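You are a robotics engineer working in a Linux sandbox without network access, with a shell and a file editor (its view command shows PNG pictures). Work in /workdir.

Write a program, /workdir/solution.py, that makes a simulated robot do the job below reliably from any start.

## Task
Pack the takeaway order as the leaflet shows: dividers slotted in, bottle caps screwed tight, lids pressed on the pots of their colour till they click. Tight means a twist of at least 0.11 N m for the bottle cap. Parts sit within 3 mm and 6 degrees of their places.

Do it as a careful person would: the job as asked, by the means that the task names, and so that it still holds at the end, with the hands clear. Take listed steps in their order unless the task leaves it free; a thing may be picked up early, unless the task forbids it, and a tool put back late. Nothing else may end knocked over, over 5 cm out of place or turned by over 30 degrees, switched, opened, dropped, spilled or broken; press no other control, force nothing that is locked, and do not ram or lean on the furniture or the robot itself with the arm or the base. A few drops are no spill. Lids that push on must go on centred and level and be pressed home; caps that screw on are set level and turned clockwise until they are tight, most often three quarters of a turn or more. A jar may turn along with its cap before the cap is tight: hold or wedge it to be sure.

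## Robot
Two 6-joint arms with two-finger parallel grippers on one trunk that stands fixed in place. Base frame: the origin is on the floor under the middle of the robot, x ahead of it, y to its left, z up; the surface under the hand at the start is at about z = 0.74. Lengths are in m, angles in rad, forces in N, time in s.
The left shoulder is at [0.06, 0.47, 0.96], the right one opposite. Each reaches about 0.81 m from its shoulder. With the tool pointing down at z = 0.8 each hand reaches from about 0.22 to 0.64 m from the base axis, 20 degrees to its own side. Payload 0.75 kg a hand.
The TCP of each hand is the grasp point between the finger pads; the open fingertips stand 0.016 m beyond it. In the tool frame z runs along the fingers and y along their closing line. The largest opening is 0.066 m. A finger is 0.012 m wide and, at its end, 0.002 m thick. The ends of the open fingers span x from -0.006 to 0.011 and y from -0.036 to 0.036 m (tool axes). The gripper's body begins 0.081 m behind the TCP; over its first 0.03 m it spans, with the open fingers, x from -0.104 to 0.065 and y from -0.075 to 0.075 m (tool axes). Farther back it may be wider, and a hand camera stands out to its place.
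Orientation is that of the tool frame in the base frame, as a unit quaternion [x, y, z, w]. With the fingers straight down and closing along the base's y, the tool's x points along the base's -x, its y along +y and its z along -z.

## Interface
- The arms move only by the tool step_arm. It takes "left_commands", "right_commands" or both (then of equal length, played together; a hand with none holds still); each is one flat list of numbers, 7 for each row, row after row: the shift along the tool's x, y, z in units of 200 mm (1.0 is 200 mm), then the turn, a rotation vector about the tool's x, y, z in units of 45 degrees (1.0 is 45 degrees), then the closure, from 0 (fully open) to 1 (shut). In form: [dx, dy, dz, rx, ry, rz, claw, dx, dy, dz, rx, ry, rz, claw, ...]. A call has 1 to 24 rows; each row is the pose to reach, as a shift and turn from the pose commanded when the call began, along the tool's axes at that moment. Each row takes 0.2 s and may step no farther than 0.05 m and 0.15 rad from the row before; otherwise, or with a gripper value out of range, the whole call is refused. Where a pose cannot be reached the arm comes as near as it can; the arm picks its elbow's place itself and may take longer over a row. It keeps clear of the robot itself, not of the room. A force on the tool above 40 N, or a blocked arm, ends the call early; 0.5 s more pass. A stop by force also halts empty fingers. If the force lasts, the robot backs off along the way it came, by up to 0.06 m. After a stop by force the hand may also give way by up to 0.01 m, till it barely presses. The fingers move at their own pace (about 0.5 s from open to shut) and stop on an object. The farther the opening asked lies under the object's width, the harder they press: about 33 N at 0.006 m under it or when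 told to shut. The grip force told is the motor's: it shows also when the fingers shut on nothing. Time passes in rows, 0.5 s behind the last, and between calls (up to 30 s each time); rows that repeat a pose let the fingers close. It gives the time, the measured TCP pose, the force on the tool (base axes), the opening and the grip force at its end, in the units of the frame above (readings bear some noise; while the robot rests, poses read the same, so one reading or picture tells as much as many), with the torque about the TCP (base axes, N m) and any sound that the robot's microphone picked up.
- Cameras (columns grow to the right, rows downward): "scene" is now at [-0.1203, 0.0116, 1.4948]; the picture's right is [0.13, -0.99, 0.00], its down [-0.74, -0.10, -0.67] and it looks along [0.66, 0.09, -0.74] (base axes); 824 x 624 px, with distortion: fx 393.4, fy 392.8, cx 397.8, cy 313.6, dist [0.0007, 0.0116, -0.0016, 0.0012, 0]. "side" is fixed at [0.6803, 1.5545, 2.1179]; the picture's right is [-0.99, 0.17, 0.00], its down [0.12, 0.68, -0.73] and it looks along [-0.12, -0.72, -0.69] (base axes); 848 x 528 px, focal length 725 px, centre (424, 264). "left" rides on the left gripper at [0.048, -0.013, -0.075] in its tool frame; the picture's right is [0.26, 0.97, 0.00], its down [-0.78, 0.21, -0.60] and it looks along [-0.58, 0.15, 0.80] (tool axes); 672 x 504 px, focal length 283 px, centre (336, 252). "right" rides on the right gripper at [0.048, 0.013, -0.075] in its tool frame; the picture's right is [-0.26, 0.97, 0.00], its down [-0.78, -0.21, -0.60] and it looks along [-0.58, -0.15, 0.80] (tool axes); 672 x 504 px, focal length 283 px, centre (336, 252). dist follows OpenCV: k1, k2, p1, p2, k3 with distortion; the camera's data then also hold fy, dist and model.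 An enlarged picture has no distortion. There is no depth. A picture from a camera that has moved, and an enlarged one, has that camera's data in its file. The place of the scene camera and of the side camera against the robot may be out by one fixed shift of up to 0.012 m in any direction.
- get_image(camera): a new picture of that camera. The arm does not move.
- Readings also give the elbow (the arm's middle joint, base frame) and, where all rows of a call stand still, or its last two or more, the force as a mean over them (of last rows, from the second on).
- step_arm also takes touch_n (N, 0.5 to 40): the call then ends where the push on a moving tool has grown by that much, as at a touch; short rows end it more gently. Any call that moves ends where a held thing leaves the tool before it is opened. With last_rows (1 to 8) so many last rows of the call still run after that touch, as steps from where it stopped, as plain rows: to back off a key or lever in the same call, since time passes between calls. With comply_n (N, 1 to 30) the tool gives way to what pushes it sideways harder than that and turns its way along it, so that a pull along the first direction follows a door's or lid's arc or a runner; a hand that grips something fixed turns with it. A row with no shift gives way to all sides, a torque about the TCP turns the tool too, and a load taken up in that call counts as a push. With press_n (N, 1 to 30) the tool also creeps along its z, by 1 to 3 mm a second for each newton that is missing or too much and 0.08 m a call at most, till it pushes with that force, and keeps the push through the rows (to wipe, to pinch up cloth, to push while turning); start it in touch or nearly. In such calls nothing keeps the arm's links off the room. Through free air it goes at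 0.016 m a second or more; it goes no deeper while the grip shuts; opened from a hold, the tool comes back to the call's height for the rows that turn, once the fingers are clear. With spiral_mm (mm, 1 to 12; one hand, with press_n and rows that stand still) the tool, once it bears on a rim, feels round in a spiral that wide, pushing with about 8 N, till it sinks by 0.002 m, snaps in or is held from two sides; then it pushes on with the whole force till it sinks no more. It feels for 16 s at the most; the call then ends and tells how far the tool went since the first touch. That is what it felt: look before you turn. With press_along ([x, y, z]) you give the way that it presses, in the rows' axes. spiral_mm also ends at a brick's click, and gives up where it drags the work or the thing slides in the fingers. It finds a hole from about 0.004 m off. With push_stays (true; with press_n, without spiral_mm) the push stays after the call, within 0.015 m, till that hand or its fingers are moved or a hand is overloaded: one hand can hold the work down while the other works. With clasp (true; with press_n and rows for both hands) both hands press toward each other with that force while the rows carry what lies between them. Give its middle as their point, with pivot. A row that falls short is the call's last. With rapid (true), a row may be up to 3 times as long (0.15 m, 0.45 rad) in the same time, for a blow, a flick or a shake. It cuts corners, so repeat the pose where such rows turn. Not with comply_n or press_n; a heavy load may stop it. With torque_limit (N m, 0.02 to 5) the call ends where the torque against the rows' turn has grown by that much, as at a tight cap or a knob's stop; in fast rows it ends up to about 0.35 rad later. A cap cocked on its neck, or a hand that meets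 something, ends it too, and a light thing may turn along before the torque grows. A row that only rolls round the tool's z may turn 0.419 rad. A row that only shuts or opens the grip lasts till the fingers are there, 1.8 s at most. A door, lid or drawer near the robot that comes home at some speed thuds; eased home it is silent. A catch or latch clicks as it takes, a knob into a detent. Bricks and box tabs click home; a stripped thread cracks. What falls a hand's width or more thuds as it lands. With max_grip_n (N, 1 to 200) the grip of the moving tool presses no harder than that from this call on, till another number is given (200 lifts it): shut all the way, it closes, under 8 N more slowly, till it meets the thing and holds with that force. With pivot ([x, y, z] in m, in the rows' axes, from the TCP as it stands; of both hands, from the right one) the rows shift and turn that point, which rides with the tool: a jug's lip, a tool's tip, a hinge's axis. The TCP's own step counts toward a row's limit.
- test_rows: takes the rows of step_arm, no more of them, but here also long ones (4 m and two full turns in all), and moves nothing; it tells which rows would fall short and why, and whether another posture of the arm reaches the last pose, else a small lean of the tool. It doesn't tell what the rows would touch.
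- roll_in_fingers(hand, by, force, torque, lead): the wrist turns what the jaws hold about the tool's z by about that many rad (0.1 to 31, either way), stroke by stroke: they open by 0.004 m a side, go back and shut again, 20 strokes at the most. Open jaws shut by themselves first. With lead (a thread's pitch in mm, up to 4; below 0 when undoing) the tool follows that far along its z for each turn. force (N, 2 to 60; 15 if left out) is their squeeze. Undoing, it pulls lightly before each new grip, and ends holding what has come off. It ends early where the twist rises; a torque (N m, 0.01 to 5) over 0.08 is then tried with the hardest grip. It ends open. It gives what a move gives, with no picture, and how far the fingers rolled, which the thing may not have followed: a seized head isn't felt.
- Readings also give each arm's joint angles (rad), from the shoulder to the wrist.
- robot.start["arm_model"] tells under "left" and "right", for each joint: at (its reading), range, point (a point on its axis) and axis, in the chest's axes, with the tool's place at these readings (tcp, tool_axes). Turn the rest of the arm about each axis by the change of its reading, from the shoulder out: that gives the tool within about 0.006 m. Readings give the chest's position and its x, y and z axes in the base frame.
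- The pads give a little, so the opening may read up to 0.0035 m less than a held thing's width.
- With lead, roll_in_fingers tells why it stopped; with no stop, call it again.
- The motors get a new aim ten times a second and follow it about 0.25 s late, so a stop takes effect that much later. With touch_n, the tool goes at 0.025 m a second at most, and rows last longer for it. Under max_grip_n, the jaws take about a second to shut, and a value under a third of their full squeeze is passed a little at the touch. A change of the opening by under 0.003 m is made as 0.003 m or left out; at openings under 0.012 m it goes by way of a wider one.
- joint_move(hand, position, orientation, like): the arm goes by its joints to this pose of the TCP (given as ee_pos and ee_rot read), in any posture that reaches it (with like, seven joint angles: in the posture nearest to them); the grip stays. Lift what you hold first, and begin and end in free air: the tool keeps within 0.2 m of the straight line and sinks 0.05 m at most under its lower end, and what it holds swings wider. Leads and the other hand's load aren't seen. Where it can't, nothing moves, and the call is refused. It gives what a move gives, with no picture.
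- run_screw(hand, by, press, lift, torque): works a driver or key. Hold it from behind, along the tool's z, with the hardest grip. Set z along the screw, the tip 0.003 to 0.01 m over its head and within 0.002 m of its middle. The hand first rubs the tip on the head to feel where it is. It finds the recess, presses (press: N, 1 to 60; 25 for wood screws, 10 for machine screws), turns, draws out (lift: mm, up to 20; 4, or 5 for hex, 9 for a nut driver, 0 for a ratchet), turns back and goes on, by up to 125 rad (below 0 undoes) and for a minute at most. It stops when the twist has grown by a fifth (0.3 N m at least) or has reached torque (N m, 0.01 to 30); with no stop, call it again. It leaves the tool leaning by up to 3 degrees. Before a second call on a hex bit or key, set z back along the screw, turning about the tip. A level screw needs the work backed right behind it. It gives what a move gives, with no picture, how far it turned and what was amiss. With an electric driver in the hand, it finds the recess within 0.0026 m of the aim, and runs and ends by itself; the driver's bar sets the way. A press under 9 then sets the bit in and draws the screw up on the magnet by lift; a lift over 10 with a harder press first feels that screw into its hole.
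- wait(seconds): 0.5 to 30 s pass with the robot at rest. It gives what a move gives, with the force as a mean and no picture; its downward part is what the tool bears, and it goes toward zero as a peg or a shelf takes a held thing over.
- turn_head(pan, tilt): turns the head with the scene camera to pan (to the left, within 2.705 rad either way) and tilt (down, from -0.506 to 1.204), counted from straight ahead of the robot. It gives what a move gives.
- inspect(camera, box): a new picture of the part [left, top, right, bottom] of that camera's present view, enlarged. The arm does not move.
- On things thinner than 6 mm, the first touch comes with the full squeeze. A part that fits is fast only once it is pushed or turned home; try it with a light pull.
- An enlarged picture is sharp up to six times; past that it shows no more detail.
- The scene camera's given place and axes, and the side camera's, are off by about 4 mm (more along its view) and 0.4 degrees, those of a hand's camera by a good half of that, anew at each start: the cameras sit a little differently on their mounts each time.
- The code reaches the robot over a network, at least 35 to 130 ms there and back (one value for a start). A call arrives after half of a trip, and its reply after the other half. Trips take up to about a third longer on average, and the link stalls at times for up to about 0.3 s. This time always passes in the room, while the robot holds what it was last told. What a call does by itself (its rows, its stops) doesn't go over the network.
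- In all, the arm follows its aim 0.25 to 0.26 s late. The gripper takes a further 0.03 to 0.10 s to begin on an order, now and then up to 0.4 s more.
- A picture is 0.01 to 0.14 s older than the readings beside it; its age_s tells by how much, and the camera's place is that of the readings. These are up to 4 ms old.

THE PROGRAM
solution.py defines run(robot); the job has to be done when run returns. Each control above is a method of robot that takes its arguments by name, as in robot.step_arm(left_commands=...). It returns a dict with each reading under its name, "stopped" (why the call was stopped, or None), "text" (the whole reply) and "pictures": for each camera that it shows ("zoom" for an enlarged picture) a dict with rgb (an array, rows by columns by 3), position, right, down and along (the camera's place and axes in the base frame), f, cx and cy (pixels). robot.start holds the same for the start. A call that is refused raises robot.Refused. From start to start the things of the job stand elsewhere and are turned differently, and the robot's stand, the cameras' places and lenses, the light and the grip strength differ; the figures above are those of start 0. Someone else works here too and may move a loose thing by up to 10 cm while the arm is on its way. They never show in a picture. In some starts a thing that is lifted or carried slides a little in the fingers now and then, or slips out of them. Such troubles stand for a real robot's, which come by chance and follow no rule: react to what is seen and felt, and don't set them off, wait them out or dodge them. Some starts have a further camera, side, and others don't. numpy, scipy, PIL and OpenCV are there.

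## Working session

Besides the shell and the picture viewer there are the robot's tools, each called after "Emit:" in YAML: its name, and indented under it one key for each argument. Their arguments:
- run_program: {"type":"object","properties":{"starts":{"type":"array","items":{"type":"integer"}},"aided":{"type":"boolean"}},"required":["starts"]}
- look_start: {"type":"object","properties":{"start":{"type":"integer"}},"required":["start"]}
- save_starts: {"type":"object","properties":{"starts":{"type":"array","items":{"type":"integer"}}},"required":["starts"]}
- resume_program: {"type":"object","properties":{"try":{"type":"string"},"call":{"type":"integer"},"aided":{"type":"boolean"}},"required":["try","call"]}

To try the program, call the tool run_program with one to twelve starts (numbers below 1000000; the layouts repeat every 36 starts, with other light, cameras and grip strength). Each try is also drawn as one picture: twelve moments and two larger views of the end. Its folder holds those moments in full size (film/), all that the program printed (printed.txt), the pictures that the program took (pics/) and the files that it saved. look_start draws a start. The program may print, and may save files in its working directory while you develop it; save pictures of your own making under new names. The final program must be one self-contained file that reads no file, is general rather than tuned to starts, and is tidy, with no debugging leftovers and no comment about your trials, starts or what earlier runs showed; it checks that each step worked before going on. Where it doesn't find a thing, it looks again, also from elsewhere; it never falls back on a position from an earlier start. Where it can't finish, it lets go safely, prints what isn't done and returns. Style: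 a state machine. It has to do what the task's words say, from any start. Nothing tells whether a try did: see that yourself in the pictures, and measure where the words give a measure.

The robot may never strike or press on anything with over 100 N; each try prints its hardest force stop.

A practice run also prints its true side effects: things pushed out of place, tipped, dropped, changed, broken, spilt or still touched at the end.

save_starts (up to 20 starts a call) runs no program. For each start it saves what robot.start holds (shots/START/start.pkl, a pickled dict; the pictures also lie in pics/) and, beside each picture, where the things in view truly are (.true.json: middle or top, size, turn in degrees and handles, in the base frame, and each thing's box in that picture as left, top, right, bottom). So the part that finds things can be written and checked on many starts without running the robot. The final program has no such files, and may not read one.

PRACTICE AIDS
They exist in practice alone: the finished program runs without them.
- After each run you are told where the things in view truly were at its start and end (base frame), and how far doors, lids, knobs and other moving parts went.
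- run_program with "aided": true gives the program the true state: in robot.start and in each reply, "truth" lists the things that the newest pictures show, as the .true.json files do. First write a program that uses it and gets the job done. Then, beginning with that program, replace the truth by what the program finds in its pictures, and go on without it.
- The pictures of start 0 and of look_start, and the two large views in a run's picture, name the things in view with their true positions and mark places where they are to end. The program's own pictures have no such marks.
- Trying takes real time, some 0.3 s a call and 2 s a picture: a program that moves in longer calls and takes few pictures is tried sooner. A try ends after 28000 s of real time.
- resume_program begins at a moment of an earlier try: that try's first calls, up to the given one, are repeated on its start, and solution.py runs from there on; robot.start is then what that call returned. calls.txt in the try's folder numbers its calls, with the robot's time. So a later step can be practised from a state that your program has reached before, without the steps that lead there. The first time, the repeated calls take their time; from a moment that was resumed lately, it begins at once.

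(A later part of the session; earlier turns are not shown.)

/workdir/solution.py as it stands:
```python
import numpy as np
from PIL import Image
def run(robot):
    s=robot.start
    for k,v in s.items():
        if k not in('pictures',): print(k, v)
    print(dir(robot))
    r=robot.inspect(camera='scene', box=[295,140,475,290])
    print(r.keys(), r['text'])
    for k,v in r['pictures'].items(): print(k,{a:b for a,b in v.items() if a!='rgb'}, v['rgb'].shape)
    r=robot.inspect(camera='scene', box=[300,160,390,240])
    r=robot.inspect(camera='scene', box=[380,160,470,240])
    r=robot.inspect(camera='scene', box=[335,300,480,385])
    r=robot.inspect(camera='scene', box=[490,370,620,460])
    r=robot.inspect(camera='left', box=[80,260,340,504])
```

View /tmp/m0.png

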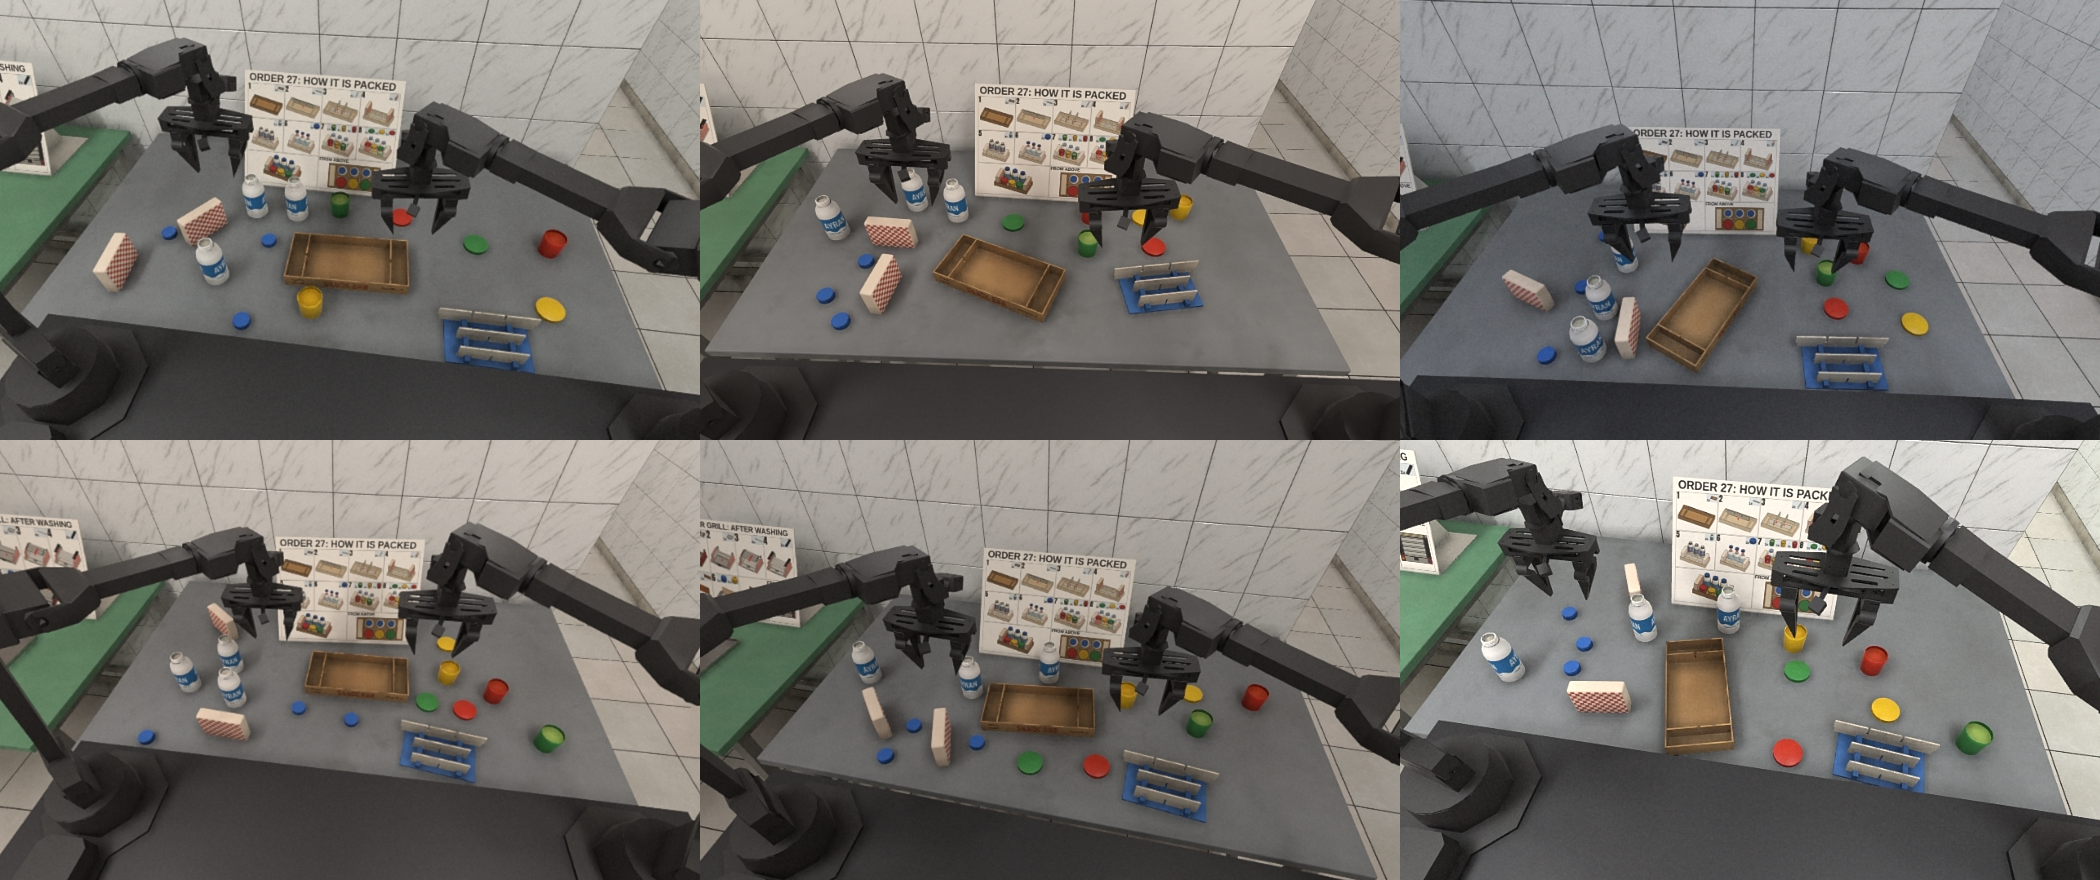

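View /tmp/m1.png

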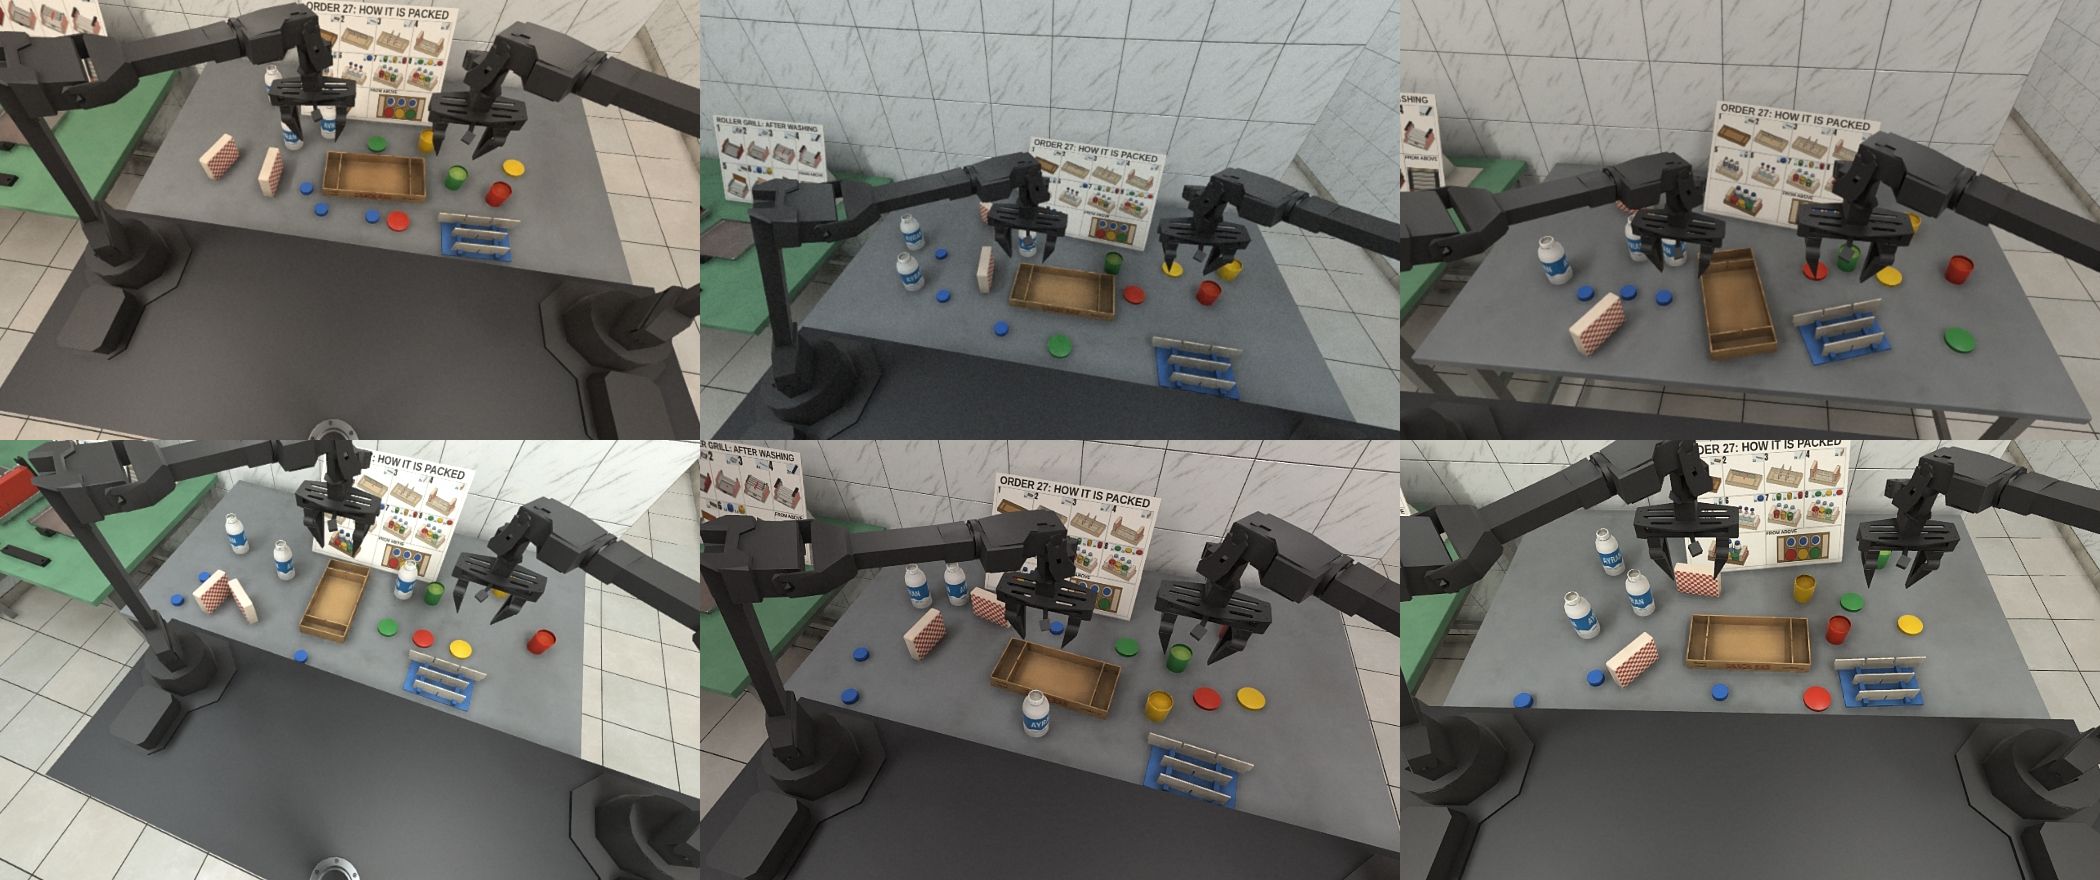

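View /tmp/m2.png

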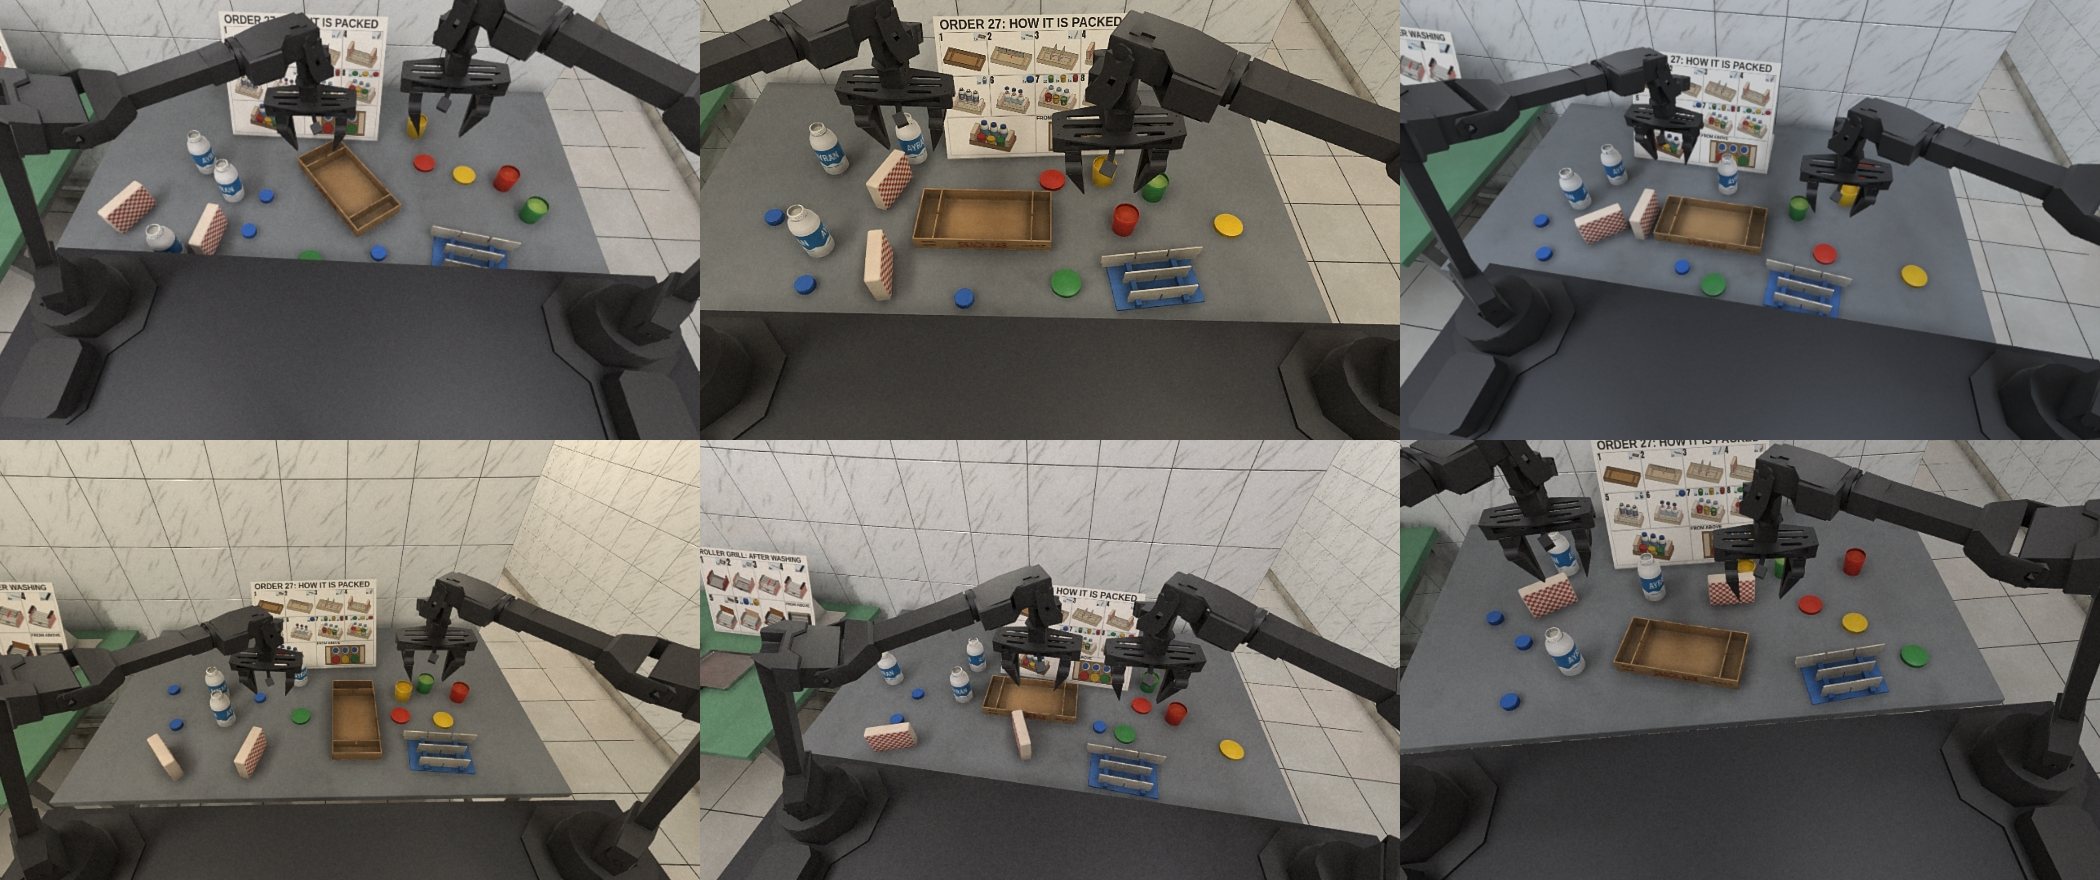

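```bash
mkdir -p /workdir/dev; cd /workdir; cat > dev/base.py <<'E'
import numpy as np, time, pickle
from scipy.spatial.transform import Rotation as Rot
np.set_printoptions(precision=4, suppress=True, linewidth=200)
def down(yaw):
    c,s=np.cos(yaw),np.sin(yaw)
    return np.array([[c,-s,0],[s,c,0],[0,0,1]])@np.diag([-1.,1,-1])
class Arm:
    def __init__(s,robot,name,st):
        s.robot=robot; s.n=name; s.st=st; s.claw=0
    @property
    def p(s): return np.array(s.st['r'][s.n+'_ee_pos'])
    @property
    def R(s): return Rot.from_quat(s.st['r'][s.n+'_ee_rot']).as_matrix()
    def g(s,k): return np.array(s.st['r'][s.n+'_'+k])
    def rows(s,rows,**kw):
        r=s.robot.step_arm(**{s.n+'_commands':[float(v) for row in rows for v in row]},**kw)
        s.st['r']=r
        return r
    def move(s,p,R=None,claw=None,step=0.04,hold=0,**kw):
        if R is None: R=s.R
        if claw is not None: s.claw=claw
        d=s.R.T@(np.array(p)-s.p); w=Rot.from_matrix(s.R.T@R).as_rotvec()
        n=max(1,int(np.ceil(max(np.linalg.norm(d)/step,np.linalg.norm(w)/0.14))))
        if n+hold>24:
            s.move(s.p+s.R@d/2, s.R@Rot.from_rotvec(w/2).as_matrix(),step=step); return s.move(p,R,step=step,hold=hold,**kw)
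        rows=[list(d*min(1,k/n)/0.2)+list(w*min(1,k/n)/(np.pi/4))+[s.claw] for k in range(1,n+1+hold)]
        return s.rows(rows,**kw)
    def err(s,p,R): return (s.p-p)*1000, np.degrees(Rot.from_matrix(s.R@R.T).as_rotvec())
E
cat dev/base.py > solution.py; cat >> solution.py <<'E'
def run(robot):
    st={'r':robot.start}
    L=Arm(robot,'left',st); Rr=Arm(robot,'right',st)
    log=[]
    def snap(cam,box=None):
        t=time.time()
        r=robot.get_image(camera=cam) if box is None else robot.inspect(camera=cam,box=box)
        pic=list(r['pictures'].values())[0]
        log.append(dict(cam=cam,pic=pic,r={k:v for k,v in st['r'].items() if k!='pictures'},truth=r.get('truth')))
        print('snap',time.time()-t, list(r.keys()))
    t=time.time()
    r=L.move([0.25,0.55,1.05]); print(time.time()-t, r['text'], r.keys(), r['pictures'].keys())
    r=Rr.move([0.25,-0.55,1.05]); print(r['text'])
    snap('scene')
    for p,yaw in [([0.43,0.064,0.95],0),([0.43,0.064,0.86],0),([0.43,0.064,0.86],np.pi/2),([0.43,0.064,0.86],0),([0.43,0.064,0.86],-np.pi/2),([0.43,0.064,0.95],0),([0.3,-0.237,0.9],0)]:
        p=np.array(p);R=down(yaw)
        for i in range(5):
            t=time.time()
            r=Rr.move(p,R)
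            print(i,*Rr.err(p,R),Rr.g('contact_force'),Rr.g('ft_torque'),r['clock'],r['stopped'],round(time.time()-t,2))
        snap('right')
    p=Rr.p;R=Rr.R
    for k in range(12):
        r=Rr.rows([[0.005,0,0,0,0,0,0]]); print('x',*Rr.err(p,R),Rr.g('contact_force'))
    for k in range(12):
        r=Rr.rows([[-0.005,0,0,0,0,0,0]]); print('-x',*Rr.err(p,R),Rr.g('contact_force'))
    for k in range(12):
        r=Rr.rows([[0,0.005,0,0,0,0,0]]); print('y',*Rr.err(p,R),Rr.g('contact_force'))
    for k in range(12):
        r=Rr.rows([[0,-0.005,0,0,0,0,0]]); print('-y',*Rr.err(p,R),Rr.g('contact_force'))
    for k in range(12):
        r=Rr.rows([[0,0,0.005,0,0,0,0]]); print('z',*Rr.err(p,R),Rr.g('contact_force'))
    for k in range(12):
        r=Rr.rows([[0,0,-0.005,0,0,0,0]]); print('-z',*Rr.err(p,R),Rr.g('contact_force'))
    pickle.dump(log,open('log.pkl','wb'))
E
```

```text
(no output)
```

Emit:
run_program:
  starts: [0]
  aided: true

```text
start 0: the program ran to its end; ended at 101 s after 117 calls; force stops 0; side effects: none; picture: runs/003_start0/film.png
truly, at the start (base frame, m): takeaway carrier middle [0.432, 0.064, 0.757], turned -88.0 degrees; long divider middle [0.316, -0.237, 0.766], turned -90.0 degrees; short divider middle [0.236, -0.236, 0.766], turned -90.0 degrees; short divider middle [0.276, -0.236, 0.766], turned -90.0 degrees; ayran bottle middle [0.584, 0.324, 0.8], turned 28.0 degrees; ayran bottle middle [0.587, 0.215, 0.8], turned -137.0 degrees; ayran bottle middle [0.365, 0.361, 0.8], turned 178.0 degrees; relish pot middle [0.541, -0.413, 0.766], turned 166.0 degrees; mustard pot middle [0.306, 0.13, 0.766], turned 0.0 degrees; herb dip pot middle [0.61, 0.105, 0.766], turned 36.0 degrees; wrapped toast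 middle [0.494, 0.432, 0.78], turned 145.0 degrees; wrapped toast middle [0.347, 0.581, 0.78], turned -175.0 degrees; bottle cap middle [0.255, 0.269, 0.747], turned 109.0 degrees; bottle cap middle [0.482, 0.267, 0.747], turned -45.0 degrees; bottle cap middle [0.473, 0.523, 0.747], turned -158.0 degrees; red pot lid middle [0.607, -0.056, 0.745], turned 24.0 degrees
truly, at the end (base frame, m): takeaway carrier middle [0.432, 0.064, 0.757], turned -88.0 degrees; long divider middle [0.316, -0.237, 0.766], turned -90.0 degrees; short divider middle [0.236, -0.236, 0.766], turned -90.0 degrees; short divider middle [0.276, -0.236, 0.766], turned -90.0 degrees; ayran bottle middle [0.584, 0.324, 0.8], turned 28.0 degrees; ayran bottle middle [0.587, 0.215, 0.8], turned -137.0 degrees; ayran bottle middle [0.365, 0.361, 0.8], turned 178.0 degrees; relish pot middle [0.541, -0.413, 0.766], turned 166.0 degrees; mustard pot middle [0.306, 0.13, 0.766], turned 0.0 degrees; herb dip pot middle [0.61, 0.105, 0.766], turned 36.0 degrees; wrapped toast middle [0.494, 0.432, 0.78], turned 145.0 degrees; wrapped toast middle [0.347, 0.581, 0.78], turned -175.0 degrees; bottle cap middle [0.255, 0.269, 0.747], turned 109.0 degrees; bottle cap middle [0.482, 0.267, 0.747], turned -45.0 degrees; bottle cap middle [0.473, 0.523, 0.747], turned -158.0 degrees; red pot lid middle [0.607, -0.056, 0.745], turned 24.0 degrees
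1  6.7 -1.5] [-0.1145  0.1147 -0.0003] [-6.2 -6.2 -0.6]
y [-0.6  7.8 -1.3] [0. 0. 0.] [-5.7 -6.9 -1. ]
y [ 0.6  9.2 -0.7] [ 0.1145 -0.1147  0.0003] [-5.2 -6.7 -1.6]
y [ 0.6  9.6 -0.7] [0. 0. 0.] [-6.6 -7.5 -0.9]
y [ 0.4 11.2 -0.3] [ 0.1145 -0.1147  0.0003] [-6.1 -6.7 -1.6]
-y [ 0.4 11.4 -0.3] [ 0.1145 -0.1147  0.0003] [-4.6 -7.  -1.2]
-y [ 0.5 11.4 -0.2] [ 0.1145 -0.1147  0.0003] [-1.  -2.4 -1. ]
-y [ 0.5 11.4 -0.2] [ 0.1145 -0.1147  0.0003] [-0.1  0.1 -1.6]
-y [ 0.4 11.3 -0.3] [ 0.1145 -0.1147  0.0003] [2.3 2.4 2.2]
-y [ 1.6 10.1 -0.3] [-0.0001 -0.1146  0.0002] [2.5 1.8 1.4]
-y [ 1.9  8.  -1.6] [-0.1145  0.1147 -0.0003] [4.  4.9 2.1]
-y [ 1.6  7.3 -2.3] [-0.1145  0.1147 -0.0003] [3.8 5.1 1.4]
-y [ 1.5  6.8 -2.6] [-0.2291  0.1148 -0.0005] [ 4.4  5.5 -1.1]
-y [ 1.4  5.4 -3.2] [-0.229   0.2294 -0.0007] [ 6.6  6.1 -0.4]
-y [ 0.2  4.2 -4.7] [-0.4579  0.4588 -0.0014] [ 7.8  8.7 -2.4]
-y [-0.9  3.1 -4.6] [-0.458   0.459   0.1132] [ 7.6  9.2 -2. ]
-y [-0.4  2.2 -4.7] [-0.458   0.459   0.1132] [ 7.9  8.1 -1.7]
z [-0.1  2.4 -4.8] [-0.3434  0.4589  0.1133] [ 6.7  6.9 -1.4]
z [-0.4  2.5 -5.6] [-0.3435  0.3443  0.1136] [ 6.4  6.  -0.6]
z [-0.5  2.4 -5.7] [-0.3435  0.3443  0.1136] [ 6.4  6.3 -1.7]
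z [ 0.1  1.8 -5.8] [-0.229   0.3442  0.1137] [ 6.3  7.7 -0.2]
z [ 0.2  1.9 -6.3] [-0.2291  0.2296  0.1139] [5.6 5.2 0.9]
z [ 0.5  2.3 -6.6] [-0.0001  0.0002  0.1146] [3.9 4.5 1.3]
z [-0.2  1.4 -7.8] [-0.1146  0.1149  0.1142] [4.9 4.8 0.4]
z [ 0.1  1.7 -7.9] [-0.0001  0.0002  0.1146] [2.5 3.1 1.8]
z [ 0.3  1.9 -7.9] [-0.0002 -0.1144  0.1148] [-2.2 -0.5  3.5]
z [ 0.3  1.9 -8. ] [ 0.1144 -0.1145  0.1149] [ 0.8 -0.6  2.1]
z [ 0.9  2.4 -7.9] [ 0.2288 -0.2292  0.1153] [2.  2.3 3.9]
z [ 0.3  2.  -9.2] [ 0.2288 -0.2292  0.1153] [1.8 2.2 4.6]
-z [ 0.3  1.9 -9.3] [ 0.2288 -0.2292  0.1153] [-0.3 -0.6  2.7]
-z [ 0.2  1.8 -9.4] [ 0.2288 -0.2292  0.1153] [-0.8 -0.7  0.2]
-z [-0.1  1.5 -9.4] [ 0.1144 -0.1145  0.1149] [-0.4  0.4 -1.7]
-z [-0.3  1.  -9.3] [-0.1146  0.1149  0.1142] [-1.5 -1.6 -2.3]
-z [-0.7  0.6 -9.2] [-0.1145  0.2295  0.114 ] [-1.5 -0.7 -3.9]
-z [-1.1  0.4 -9.2] [-0.229   0.3442  0.1137] [-2.6 -2.3 -4.4]
-z [-1.1  0.3 -9. ] [-0.229   0.3442  0.1137] [-2.  -1.3 -3.9]
-z [-1.1 -0.6 -8.1] [-0.4581  0.3445  0.1134] [-1.4 -0.9 -5.8]
-z [-0.7  0.  -7.4] [-0.458   0.459   0.1132] [-1.2 -1.3 -5.9]
-z [-0.5  0.1 -7.2] [-0.458   0.459   0.1132] [ 0.7  0.7 -6.1]
-z [-0.9 -0.2 -7. ] [-0.5725  0.5737  0.1129] [-0.3  0.1 -5.8]
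-z [-0.8 -0.1 -6.8] [-0.5726  0.4592  0.1131] [ 1.3  1.8 -6.4]
```

```bash
cd /workdir; d=$(ls -d runs/* | tail -1); ls $d $d/pics; cat $d/printed.txt | cut -c1-400
```

```text
runs/003_start0:
calls.txt
film
film.png
log.pkl
pics
printed.txt
solution.py

runs/003_start0/pics:
000_left.json
000_left.png
000_right.json
000_right.png
000_scene.json
000_scene.png
000_side.json
000_side.png
004_scene.json
004_scene.png
011_right.json
011_right.png
018_right.json
018_right.png
025_right.json
025_right.png
031_right.json
031_right.png
038_right.json
038_right.png
045_right.json
045_right.png
052_right.json
052_right.png
1.5164158344268799 clock: 2.3
left_ee_pos: [0.2541, 0.5517, 1.0475]
left_ee_rot: [0.0, 1.0, -0.001, -0.003]
left_contact_force: [7.4, 2.8, 2.7]
left_ft_torque: [0.19, -0.19, 0.03]
left_grip_width: 0.0661
left_grip_force: 0.1
left_joint angles: [-0.398, -0.489, 0.0, 2.079, 0.0, 1.557, -0.4]
left_elbow: [-0.0211, 0.4359, 1.2529]
right_ee_pos: [0.3483, -0.052, 0.9883]
right_ee_rot: [-0.002, 1.0, -0.007, -0.005]
right_contact_force: [2.2, 3.8, 2.3]
right_ft_torque: [-0.18, 0.2, 0.04]
right_grip_width: 0.0661
right_grip_force: 0.1
right_joint angles: [0.967, 0.567, 0.0, 0.981, 0.002, 1.611, 0.962]
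right_elbow: [0.1799, -0.296, 1.1809]
left joints allow a turn about the tool's z of: [2.618, -3.316]
chest position: [-0.0, -0.0, 0.9601]
chest axes: [[1.0, 0.0, 0.0], [0.0, 1.0, 0.0], [0.0, 0.0, 1.0]]
head pan, tilt: [0.133, 0.841] dict_keys(['stopped', 'text', 'clock', 'left_ee_pos', 'left_ee_rot', 'left_contact_force', 'left_ft_torque', 'left_grip_width', 'left_grip_force', 'left_joint angles', 'left_elbow', 'right_ee_pos', 'right_ee_rot', 'right_contact_force', 'right_ft_torque', 'right_grip_width', 'right_grip_force', 'right_joint angles', 'right_elbow', "left joints allow a turn about the 
clock: 5.5
left_ee_pos: [0.2536, 0.5517, 1.0471]
left_ee_rot: [0.001, 1.0, -0.002, -0.003]
left_contact_force: [5.3, 0.3, 1.5]
left_ft_torque: [0.16, -0.2, 0.05]
left_grip_width: 0.0661
left_grip_force: 0.0
left_joint angles: [-0.4, -0.49, 0.0, 2.08, 0.0, 1.559, -0.403]
left_elbow: [-0.0222, 0.4362, 1.2529]
right_ee_pos: [0.2497, -0.5518, 1.0448]
right_ee_rot: [-0.002, 1.0, 0.004, -0.003]
right_contact_force: [-4.6, 1.7, -5.1]
right_ft_torque: [-0.21, -0.27, -0.03]
right_grip_width: 0.0661
right_grip_force: 0.0
right_joint angles: [-0.412, -0.499, 0.0, 2.094, 0.005, 1.555, -0.415]
right_elbow: [-0.024, -0.433, 1.252]
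right joints allow a turn about the tool's z of: [3.491, -2.618]
chest position: [-0.0, -0.0, 0.9601]
chest axes: [[1.0, 0.0, 0.0], [0.0, 1.0, 0.0], [0.0, 0.0, 1.0]]
head pan, tilt: [0.133, 0.841]
snap 1.9486455917358398 ['stopped', 'text', 'taken', 'truth', 'pictures']
0 [-22.8 -83.    3.1] [-1.2604  0.4583  0.1146] [-5.4 -7.6 -0.5] [ 0.19 -0.01  0.05] 9.5 None 2.77
1 [-22.1 -82.    6.4] [-0.8021  0.2292 -0.1146] [-3.9 -4.3  0.7] [ 0.17 -0.05  0.05] 10.3 None 0.58
2 [-22.1 -81.9   6.4] [-0.8021  0.2292 -0.1146] [-3.4 -4.8  0.5] [ 0.15 -0.04  0.05] 11.1 None 0.65
3 [-22.4 -80.7   5.3] [-0.6875  0.1146 -0.1146] [-0.2 -0.3  1.4] [-0.22  0.3   0.05] 12.0 None 1.59
4 [-22.4 -80.9   2.2] [-1.0313  0.2292 -0.1146] [1.  0.1 0.6] [-0.2   0.25  0.03] 12.8 None 0.83
snap 0.9949755668640137 ['stopped', 'text', 'taken', 'truth', 'pictures']
0 [-22.9 -79.1  88.7] [-1.0313  0.2292 -0.1146] [ 0.7 -0.7 -0.1] [-0.26  0.24  0.03] 13.8 None 0.84
1 [-22.2 -77.9  88.5] [-0.6875  0.1146 -0.1146] [ 0.5 -0.3  2. ] [-0.29  0.23  0.03] 14.7 None 0.8
2 [-21.8 -76.5  88.3] [-0.3438 -0.2292 -0.1146] [-0.6 -0.6  2.4] [-0.29  0.21  0.04] 15.5 None 0.78
3 [-22.5 -75.3  87.1] [-0.3438 -0.2292 -0.1146] [-0.5 -1.   4.1] [-0.29  0.21  0.05] 16.3 None 0.77
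4 [-22.5 -73.6  83.9] [-0.2292 -0.2292 -0.1146] [-1.1 -1.   3.3] [-0.27  0.21  0.04] 17.2 None 1.75
snap 0.9616618156433105 ['stopped', 'text', 'taken', 'truth', 'pictures']
0 [-22.8 -70.7  72.1] [ -0.6193  -0.4424 -82.5461] [-2.2 -3.2  2.6] [-0.2   0.18  0.02] 18.4 None 1.14
1 [-22.4 -68.3  70.6] [  0.0879  -0.4393 -78.9777] [-2.1 -3.7  1.8] [ 0.12 -0.09 -0.02] 19.2 None 0.94
2 [-23.  -67.7  63.4] [ -0.4357  -0.4357 -75.2946] [2.9 3.  2.3] [-0.23  0.23 -0.02] 20.0 None 0.86
3 [-22.7 -65.3  60. ] [ -0.1731  -0.3461 -71.4707] [-5.9 -8.5  0.6] [ 0.26 -0.15 -0.03] 20.9 None 0.89
4 [-22.2 -64.3  57.9] [ -0.0859  -0.2576 -67.4025] [-2.6 -3.5  3.2] [-0.26  0.29  0.  ] 21.7 None 0.86
snap 1.6436975002288818 ['stopped', 'text', 'taken', 'truth', 'pictures']
0 [-22.1 -63.9  49.2] [-0.5765  0.1153 22.5972] [5.  6.8 0.6] [-0.23  0.15  0.  ] 22.7 None 0.78
1 [-21.9 -61.7  55.6] [ 0.     -0.4614 22.1476] [-1.9 -2.5  1.8] [ 0.2  -0.11  0.02] 23.5 None 0.79
2 [-22.1 -62.2  54.8] [-0.1153 -0.4612 21.5631] [-1.  -1.   2.9] [-0.09  0.09  0.05] 24.3 None 0.77
3 [-22.4 -60.6  51.2] [ 0.     -0.3458 20.866 ] [ 1.3 -0.3  2.2] [-0.09  0.09  0.04] 25.2 None 0.79
4 [-23.1 -60.2  49.8] [-0.1152 -0.2304 20.3944] [ 0.6 -0.8  3. ] [-0.21  0.25  0.03] 26.0 None 0.77
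snap 0.9309778213500977 ['stopped', 'text', 'taken', 'truth', 'pictures']
0 [-22.9 -58.8  48.6] [ -0.2818  -0.2818 106.4381] [-0.9  0.2  2.7] [-0.35  0.07 -0.01] 27.0 None 0.69
1 [-23.1 -59.   46.4] [ -0.2789  -0.093  102.6296] [-1.  -1.7  3.3] [-0.18  0.18  0.02] 27.9 None 1.71
2 [-23.3 -59.1  39.7] [-0.3678  0.3678 98.3748] [-1.3 -0.2  1.3] [-0.28  0.12 -0.02] 28.7 None 0.9
3 [-23.  -58.5  39.8] [-0.364   0.182  94.3564] [-3.8 -4.7  2. ] [0.01 0.09 0.01] 29.5 None 0.65
4 [-22.8 -58.1  38.3] [-0.3603  0.1801 90.3434] [-3.  -3.6  3. ] [-0.21  0.22  0.05] 30.3 None 0.99
snap 1.0930099487304688 ['stopped', 'text', 'taken', 'truth', 'pictures']
0 [-22.7 -56.3 -52.7] [ 0.     -0.3438  0.3438] [0.4 0.2 0.9] [-0.19  0.23  0.05] 31.3 None 0.66
1 [-22.7 -56.4 -53.7] [-0.1146 -0.2292  0.4584] [0.  0.1 0.7] [-0.21  0.28  0.04] 32.1 None 0.85
2 [-23.  -56.6 -55.3] [-0.3438 -0.1146  0.4584] [ 0.5  0.6 -0.4] [-0.18  0.22  0.04] 33.0 None 1.64
3 [-23.  -56.6 -55.3] [-0.3438 -0.1146  0.4584] [ 0.9  0.5 -0.8] [-0.22  0.24  0.04] 33.8 None 0.79
4 [-23.1 -56.6 -55.4] [-0.3438 -0.1146  0.4584] [ 0.   0.7 -0.8] [-0.19  0.2   0.03] 34.6 None 0.78
snap 0.9444441795349121 ['stopped', 'text', 'taken', 'truth', 'pictures']
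0 [-1.4  0.2  0.7] [0.2292 0.1146 0.1146] [ 7.3  7.4 -1.4] [-0.2   0.1   0.02] 37.2 None 1.78
1 [-1.3  0.1  0.4] [ 0.4584 -0.1146 -0.1146] [ 5.8  6.  -1.9] [-0.12  0.28 -0.04] 38.0 None 1.37
2 [-0.9 -0.2  0.4] [ 0.3438 -0.2292 -0.1146] [-1.1 -1.3 -3.4] [ 0.28 -0.19 -0.06] 38.9 None 0.61
3 [ 0.  -0.5  1.9] [-0.1146 -0.1146  0.1146] [-6.4 -5.7 -1.6] [ 0.27 -0.14 -0.03] 39.7 None 0.61
4 [ 0.  -0.2  0.7] [-0.2292 -0.1146 -0.1146] [-3.  -3.9  1.8] [-0.17  0.28 -0.01] 40.5 None 0.64
snap 0.9740889072418213 ['stopped', 'text', 'taken', 'truth', 'pictures']
x [-0.1  0.5  0. ] [ 0.1146 -0.0001  0.0001] [-1.2 -1.5  2.8]
x [-0.7  1.2 -0.1] [ 0.1146 -0.0001  0.0001] [1.4 0.2 2.3]
x [-1.8  2.2 -0.2] [ 0.1146 -0.0001  0.0001] [1.8 1.7 2. ]
x [-1.9  2.1 -0.3] [ 0.1146 -0.0001  0.0001] [3.  3.  1.6]
x [-2.6  2.8 -0.5] [ 0.1146 -0.0001  0.0001] [ 4.4  3.5 -0.3]
x [-3.4  2.  -1.1] [-0.1144  0.1145 -0.1149] [5.8 4.  1.5]
x [-4.6  2.2 -1.5] [-0.1142  0.2291 -0.1152] [6.  5.1 0.3]
x [-6.3  1.9 -2.8] [-0.2287  0.3438 -0.1155] [6.2 4.9 0. ]
x [-6.5  1.7 -3. ] [-0.2287  0.3438 -0.1155] [6.6 5.9 0.1]
x [-7.7  1.3 -3.6] [-0.3432  0.4585 -0.1159] [ 8.2  6.8 -3. ]
x [-9.3  2.1 -3.1] [-0.3433  0.4587 -0.0013] [ 8.5  7.7 -2.3]
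x [-10.5   0.5  -4. ] [-0.4579  0.4588 -0.0014] [ 8.4  8.5 -0.9]
-x [-10.6   0.5  -3.9] [-0.4579  0.4588 -0.0014] [ 4.7  5.4 -2.6]
-x [-10.6   0.5  -3.9] [-0.4579  0.4588 -0.0014] [ 1.8  2.6 -2.6]
-x [-10.4   0.4  -3.8] [-0.3433  0.4587 -0.0013] [-0.5  0.6 -3.8]
-x [-10.3   0.5  -3.7] [-0.3433  0.4587 -0.0013] [ 0.1  0.4 -3.2]
-x [-9.  -0.6 -3.8] [-0.3433  0.4587 -0.0013] [-0.7 -1.3 -2.7]
-x [-8.9 -0.6 -3.7] [-0.3433  0.4587 -0.0013] [-1.8 -0.5 -2.2]
-x [-8.  -1.3 -3.2] [-0.3433  0.4587 -0.0013] [-3.6 -3.1 -2.7]
-x [-7.5 -0.6 -2.6] [-0.2288  0.344  -0.0009] [-4.1 -3.1 -2.3]
-x [-6.3 -0.8 -2.4] [-0.1144  0.2293 -0.0006] [-5.4 -3.9 -0.7]
-x [-5.2 -0.1 -1.3] [-0.1145  0.1147 -0.0003] [-7.4 -5.4 -1.2]
-x [-4.1  0.7 -1.8] [-0.1145  0.1147 -0.0003] [-7.5 -5.6 -0.2]
-x [-2.4  0.7 -1.4] [-0.0001  0.0002  0.1146] [-6.4 -6.  -0.9]
y [-1.8  1.3 -1.6] [-0.0001  0.0002  0.1146] [-6.4 -6.4 -1.3]
y [-1.1  2.  -1.8] [-0.0001  0.0002  0.1146] [-6.  -6.1 -0.9]
y [-0.4  2.6 -1.3] [ 0.1144 -0.1145  0.1149] [-6.  -5.9 -0.8]
y [-0.4  3.  -1.6] [ 0.1145 -0.1147  0.0003] [-5.9 -6.4 -0.6]
y [-0.3  4.6 -0.1] [0. 0. 0.] [-5.9 -6.3 -0.7]
y [ 0.1  5.1 -0.6] [0. 0. 0.] [-6.3 -7.   0.1]
y [-0.1  5.3 -0.8] [0. 0. 0.] [-5.  -5.9  0.2]
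y [-0.1  6.7 -1.5] [-0.1145  0.1147 -0.0003] [-6.2 -6.2 -0.6]
y [-0.6  7.8 -1.3] [0. 0. 0.] [-5.7 -6.9 -1. ]
y [ 0.6  9.2 -0.7] [ 0.1145 -0.1147  0.0003] [-5.2 -6.7 -1.6]
y [ 0.6  9.6 -0.7] [0. 0. 0.] [-6.6 -7.5 -0.9]
y [ 0.4 11.2 -0.3] [ 0.1145 -0.1147  0.0003] [-6.1 -6.7 -1.6]
-y [ 0.4 11.4 -0.3] [ 0.1145 -0.1147  0.0003] [-4.6 -7.  -1.2]
-y [ 0.5 11.4 -0.2] [ 0.1145 -0.1147  0.0003] [-1.  -2.4 -1. ]
-y [ 0.5 11.4 -0.2] [ 0.1145 -0.1147  0.0003] [-0.1  0.1 -1.6]
-y [ 0.4 11.3 -0.3] [ 0.1145 -0.1147  0.0003] [2.3 2.4 2.2]
-y [ 1.6 10.1 -0.3] [-0.0001 -0.1146  0.0002] [2.5 1.8 1.4]
-y [ 1.9  8.  -1.6] [-0.1145  0.1147 -0.0003] [4.  4.9 2.1]
-y [ 1.6  7.3 -2.3] [-0.1145  0.1147 -0.0003] [3.8 5.1 1.4]
-y [ 1.5  6.8 -2.6] [-0.2291  0.1148 -0.0005] [ 4.4  5.5 -1.1]
-y [ 1.4  5.4 -3.2] [-0.229   0.2294 -0.0007] [ 6.6  6.1 -0.4]
-y [ 0.2  4.2 -4.7] [-0.4579  0.4588 -0.0014] [ 7.8  8.7 -2.4]
-y [-0.9  3.1 -4.6] [-0.458   0.459   0.1132] [ 7.6  9.2 -2. ]
-y [-0.4  2.2 -4.7] [-0.458   0.459   0.1132] [ 7.9  8.1 -1.7]
z [-0.1  2.4 -4.8] [-0.3434  0.4589  0.1133] [ 6.7  6.9 -1.4]
z [-0.4  2.5 -5.6] [-0.3435  0.3443  0.1136] [ 6.4  6.  -0.6]
z [-0.5  2.4 -5.7] [-0.3435  0.3443  0.1136] [ 6.4  6.3 -1.7]
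z [ 0.1  1.8 -5.8] [-0.229   0.3442  0.1137] [ 6.3  7.7 -0.2]
z [ 0.2  1.9 -6.3] [-0.2291  0.2296  0.1139] [5.6 5.2 0.9]
z [ 0.5  2.3 -6.6] [-0.0001  0.0002  0.1146] [3.9 4.5 1.3]
z [-0.2  1.4 -7.8] [-0.1146  0.1149  0.1142] [4.9 4.8 0.4]
z [ 0.1  1.7 -7.9] [-0.0001  0.0002  0.1146] [2.5 3.1 1.8]
z [ 0.3  1.9 -7.9] [-0.0002 -0.1144  0.1148] [-2.2 -0.5  3.5]
z [ 0.3  1.9 -8. ] [ 0.1144 -0.1145  0.1149] [ 0.8 -0.6  2.1]
z [ 0.9  2.4 -7.9] [ 0.2288 -0.2292  0.1153] [2.  2.3 3.9]
z [ 0.3  2.  -9.2] [ 0.2288 -0.2292  0.1153] [1.8 2.2 4.6]
-z [ 0.3  1.9 -9.3] [ 0.2288 -0.2292  0.1153] [-0.3 -0.6  2.7]
-z [ 0.2  1.8 -9.4] [ 0.2288 -0.2292  0.1153] [-0.8 -0.7  0.2]
-z [-0.1  1.5 -9.4] [ 0.1144 -0.1145  0.1149] [-0.4  0.4 -1.7]
-z [-0.3  1.  -9.3] [-0.1146  0.1149  0.1142] [-1.5 -1.6 -2.3]
-z [-0.7  0.6 -9.2] [-0.1145  0.2295  0.114 ] [-1.5 -0.7 -3.9]
-z [-1.1  0.4 -9.2] [-0.229   0.3442  0.1137] [-2.6 -2.3 -4.4]
-z [-1.1  0.3 -9. ] [-0.229   0.3442  0.1137] [-2.  -1.3 -3.9]
-z [-1.1 -0.6 -8.1] [-0.4581  0.3445  0.1134] [-1.4 -0.9 -5.8]
-z [-0.7  0.  -7.4] [-0.458   0.459   0.1132] [-1.2 -1.3 -5.9]
-z [-0.5  0.1 -7.2] [-0.458   0.459   0.1132] [ 0.7  0.7 -6.1]
-z [-0.9 -0.2 -7. ] [-0.5725  0.5737  0.1129] [-0.3  0.1 -5.8]
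-z [-0.8 -0.1 -6.8] [-0.5726  0.4592  0.1131] [ 1.3  1.8 -6.4]
```

```bash
cd /workdir; cat > dev/mont.py <<'E'
import sys
from PIL import Image, ImageDraw
out=sys.argv[1]; cols=int(sys.argv[2]); w=int(sys.argv[3]); fs=sys.argv[4:]
ims=[Image.open(f).convert('RGB') for f in fs]
h=max(int(i.height*w/i.width) for i in ims)
W=Image.new('RGB',(cols*w,-(-len(ims)//cols)*h))
for k,(i,f) in enumerate(zip(ims,fs)):
    i=i.resize((w,int(i.height*w/i.width)),Image.LANCZOS); ImageDraw.Draw(i).text((3,3),f.split('/')[-1],fill=(255,255,0))
    W.paste(i,((k%cols)*w,(k//cols)*h))
W.save(out)
E
cd runs/003_start0/pics; python3 ../../../dev/mont.py /tmp/a.png 3 672 004_scene.png 011_right.png 018_right.png 031_right.png 038_right.png 052_right.png
```

```text
(no output)
```

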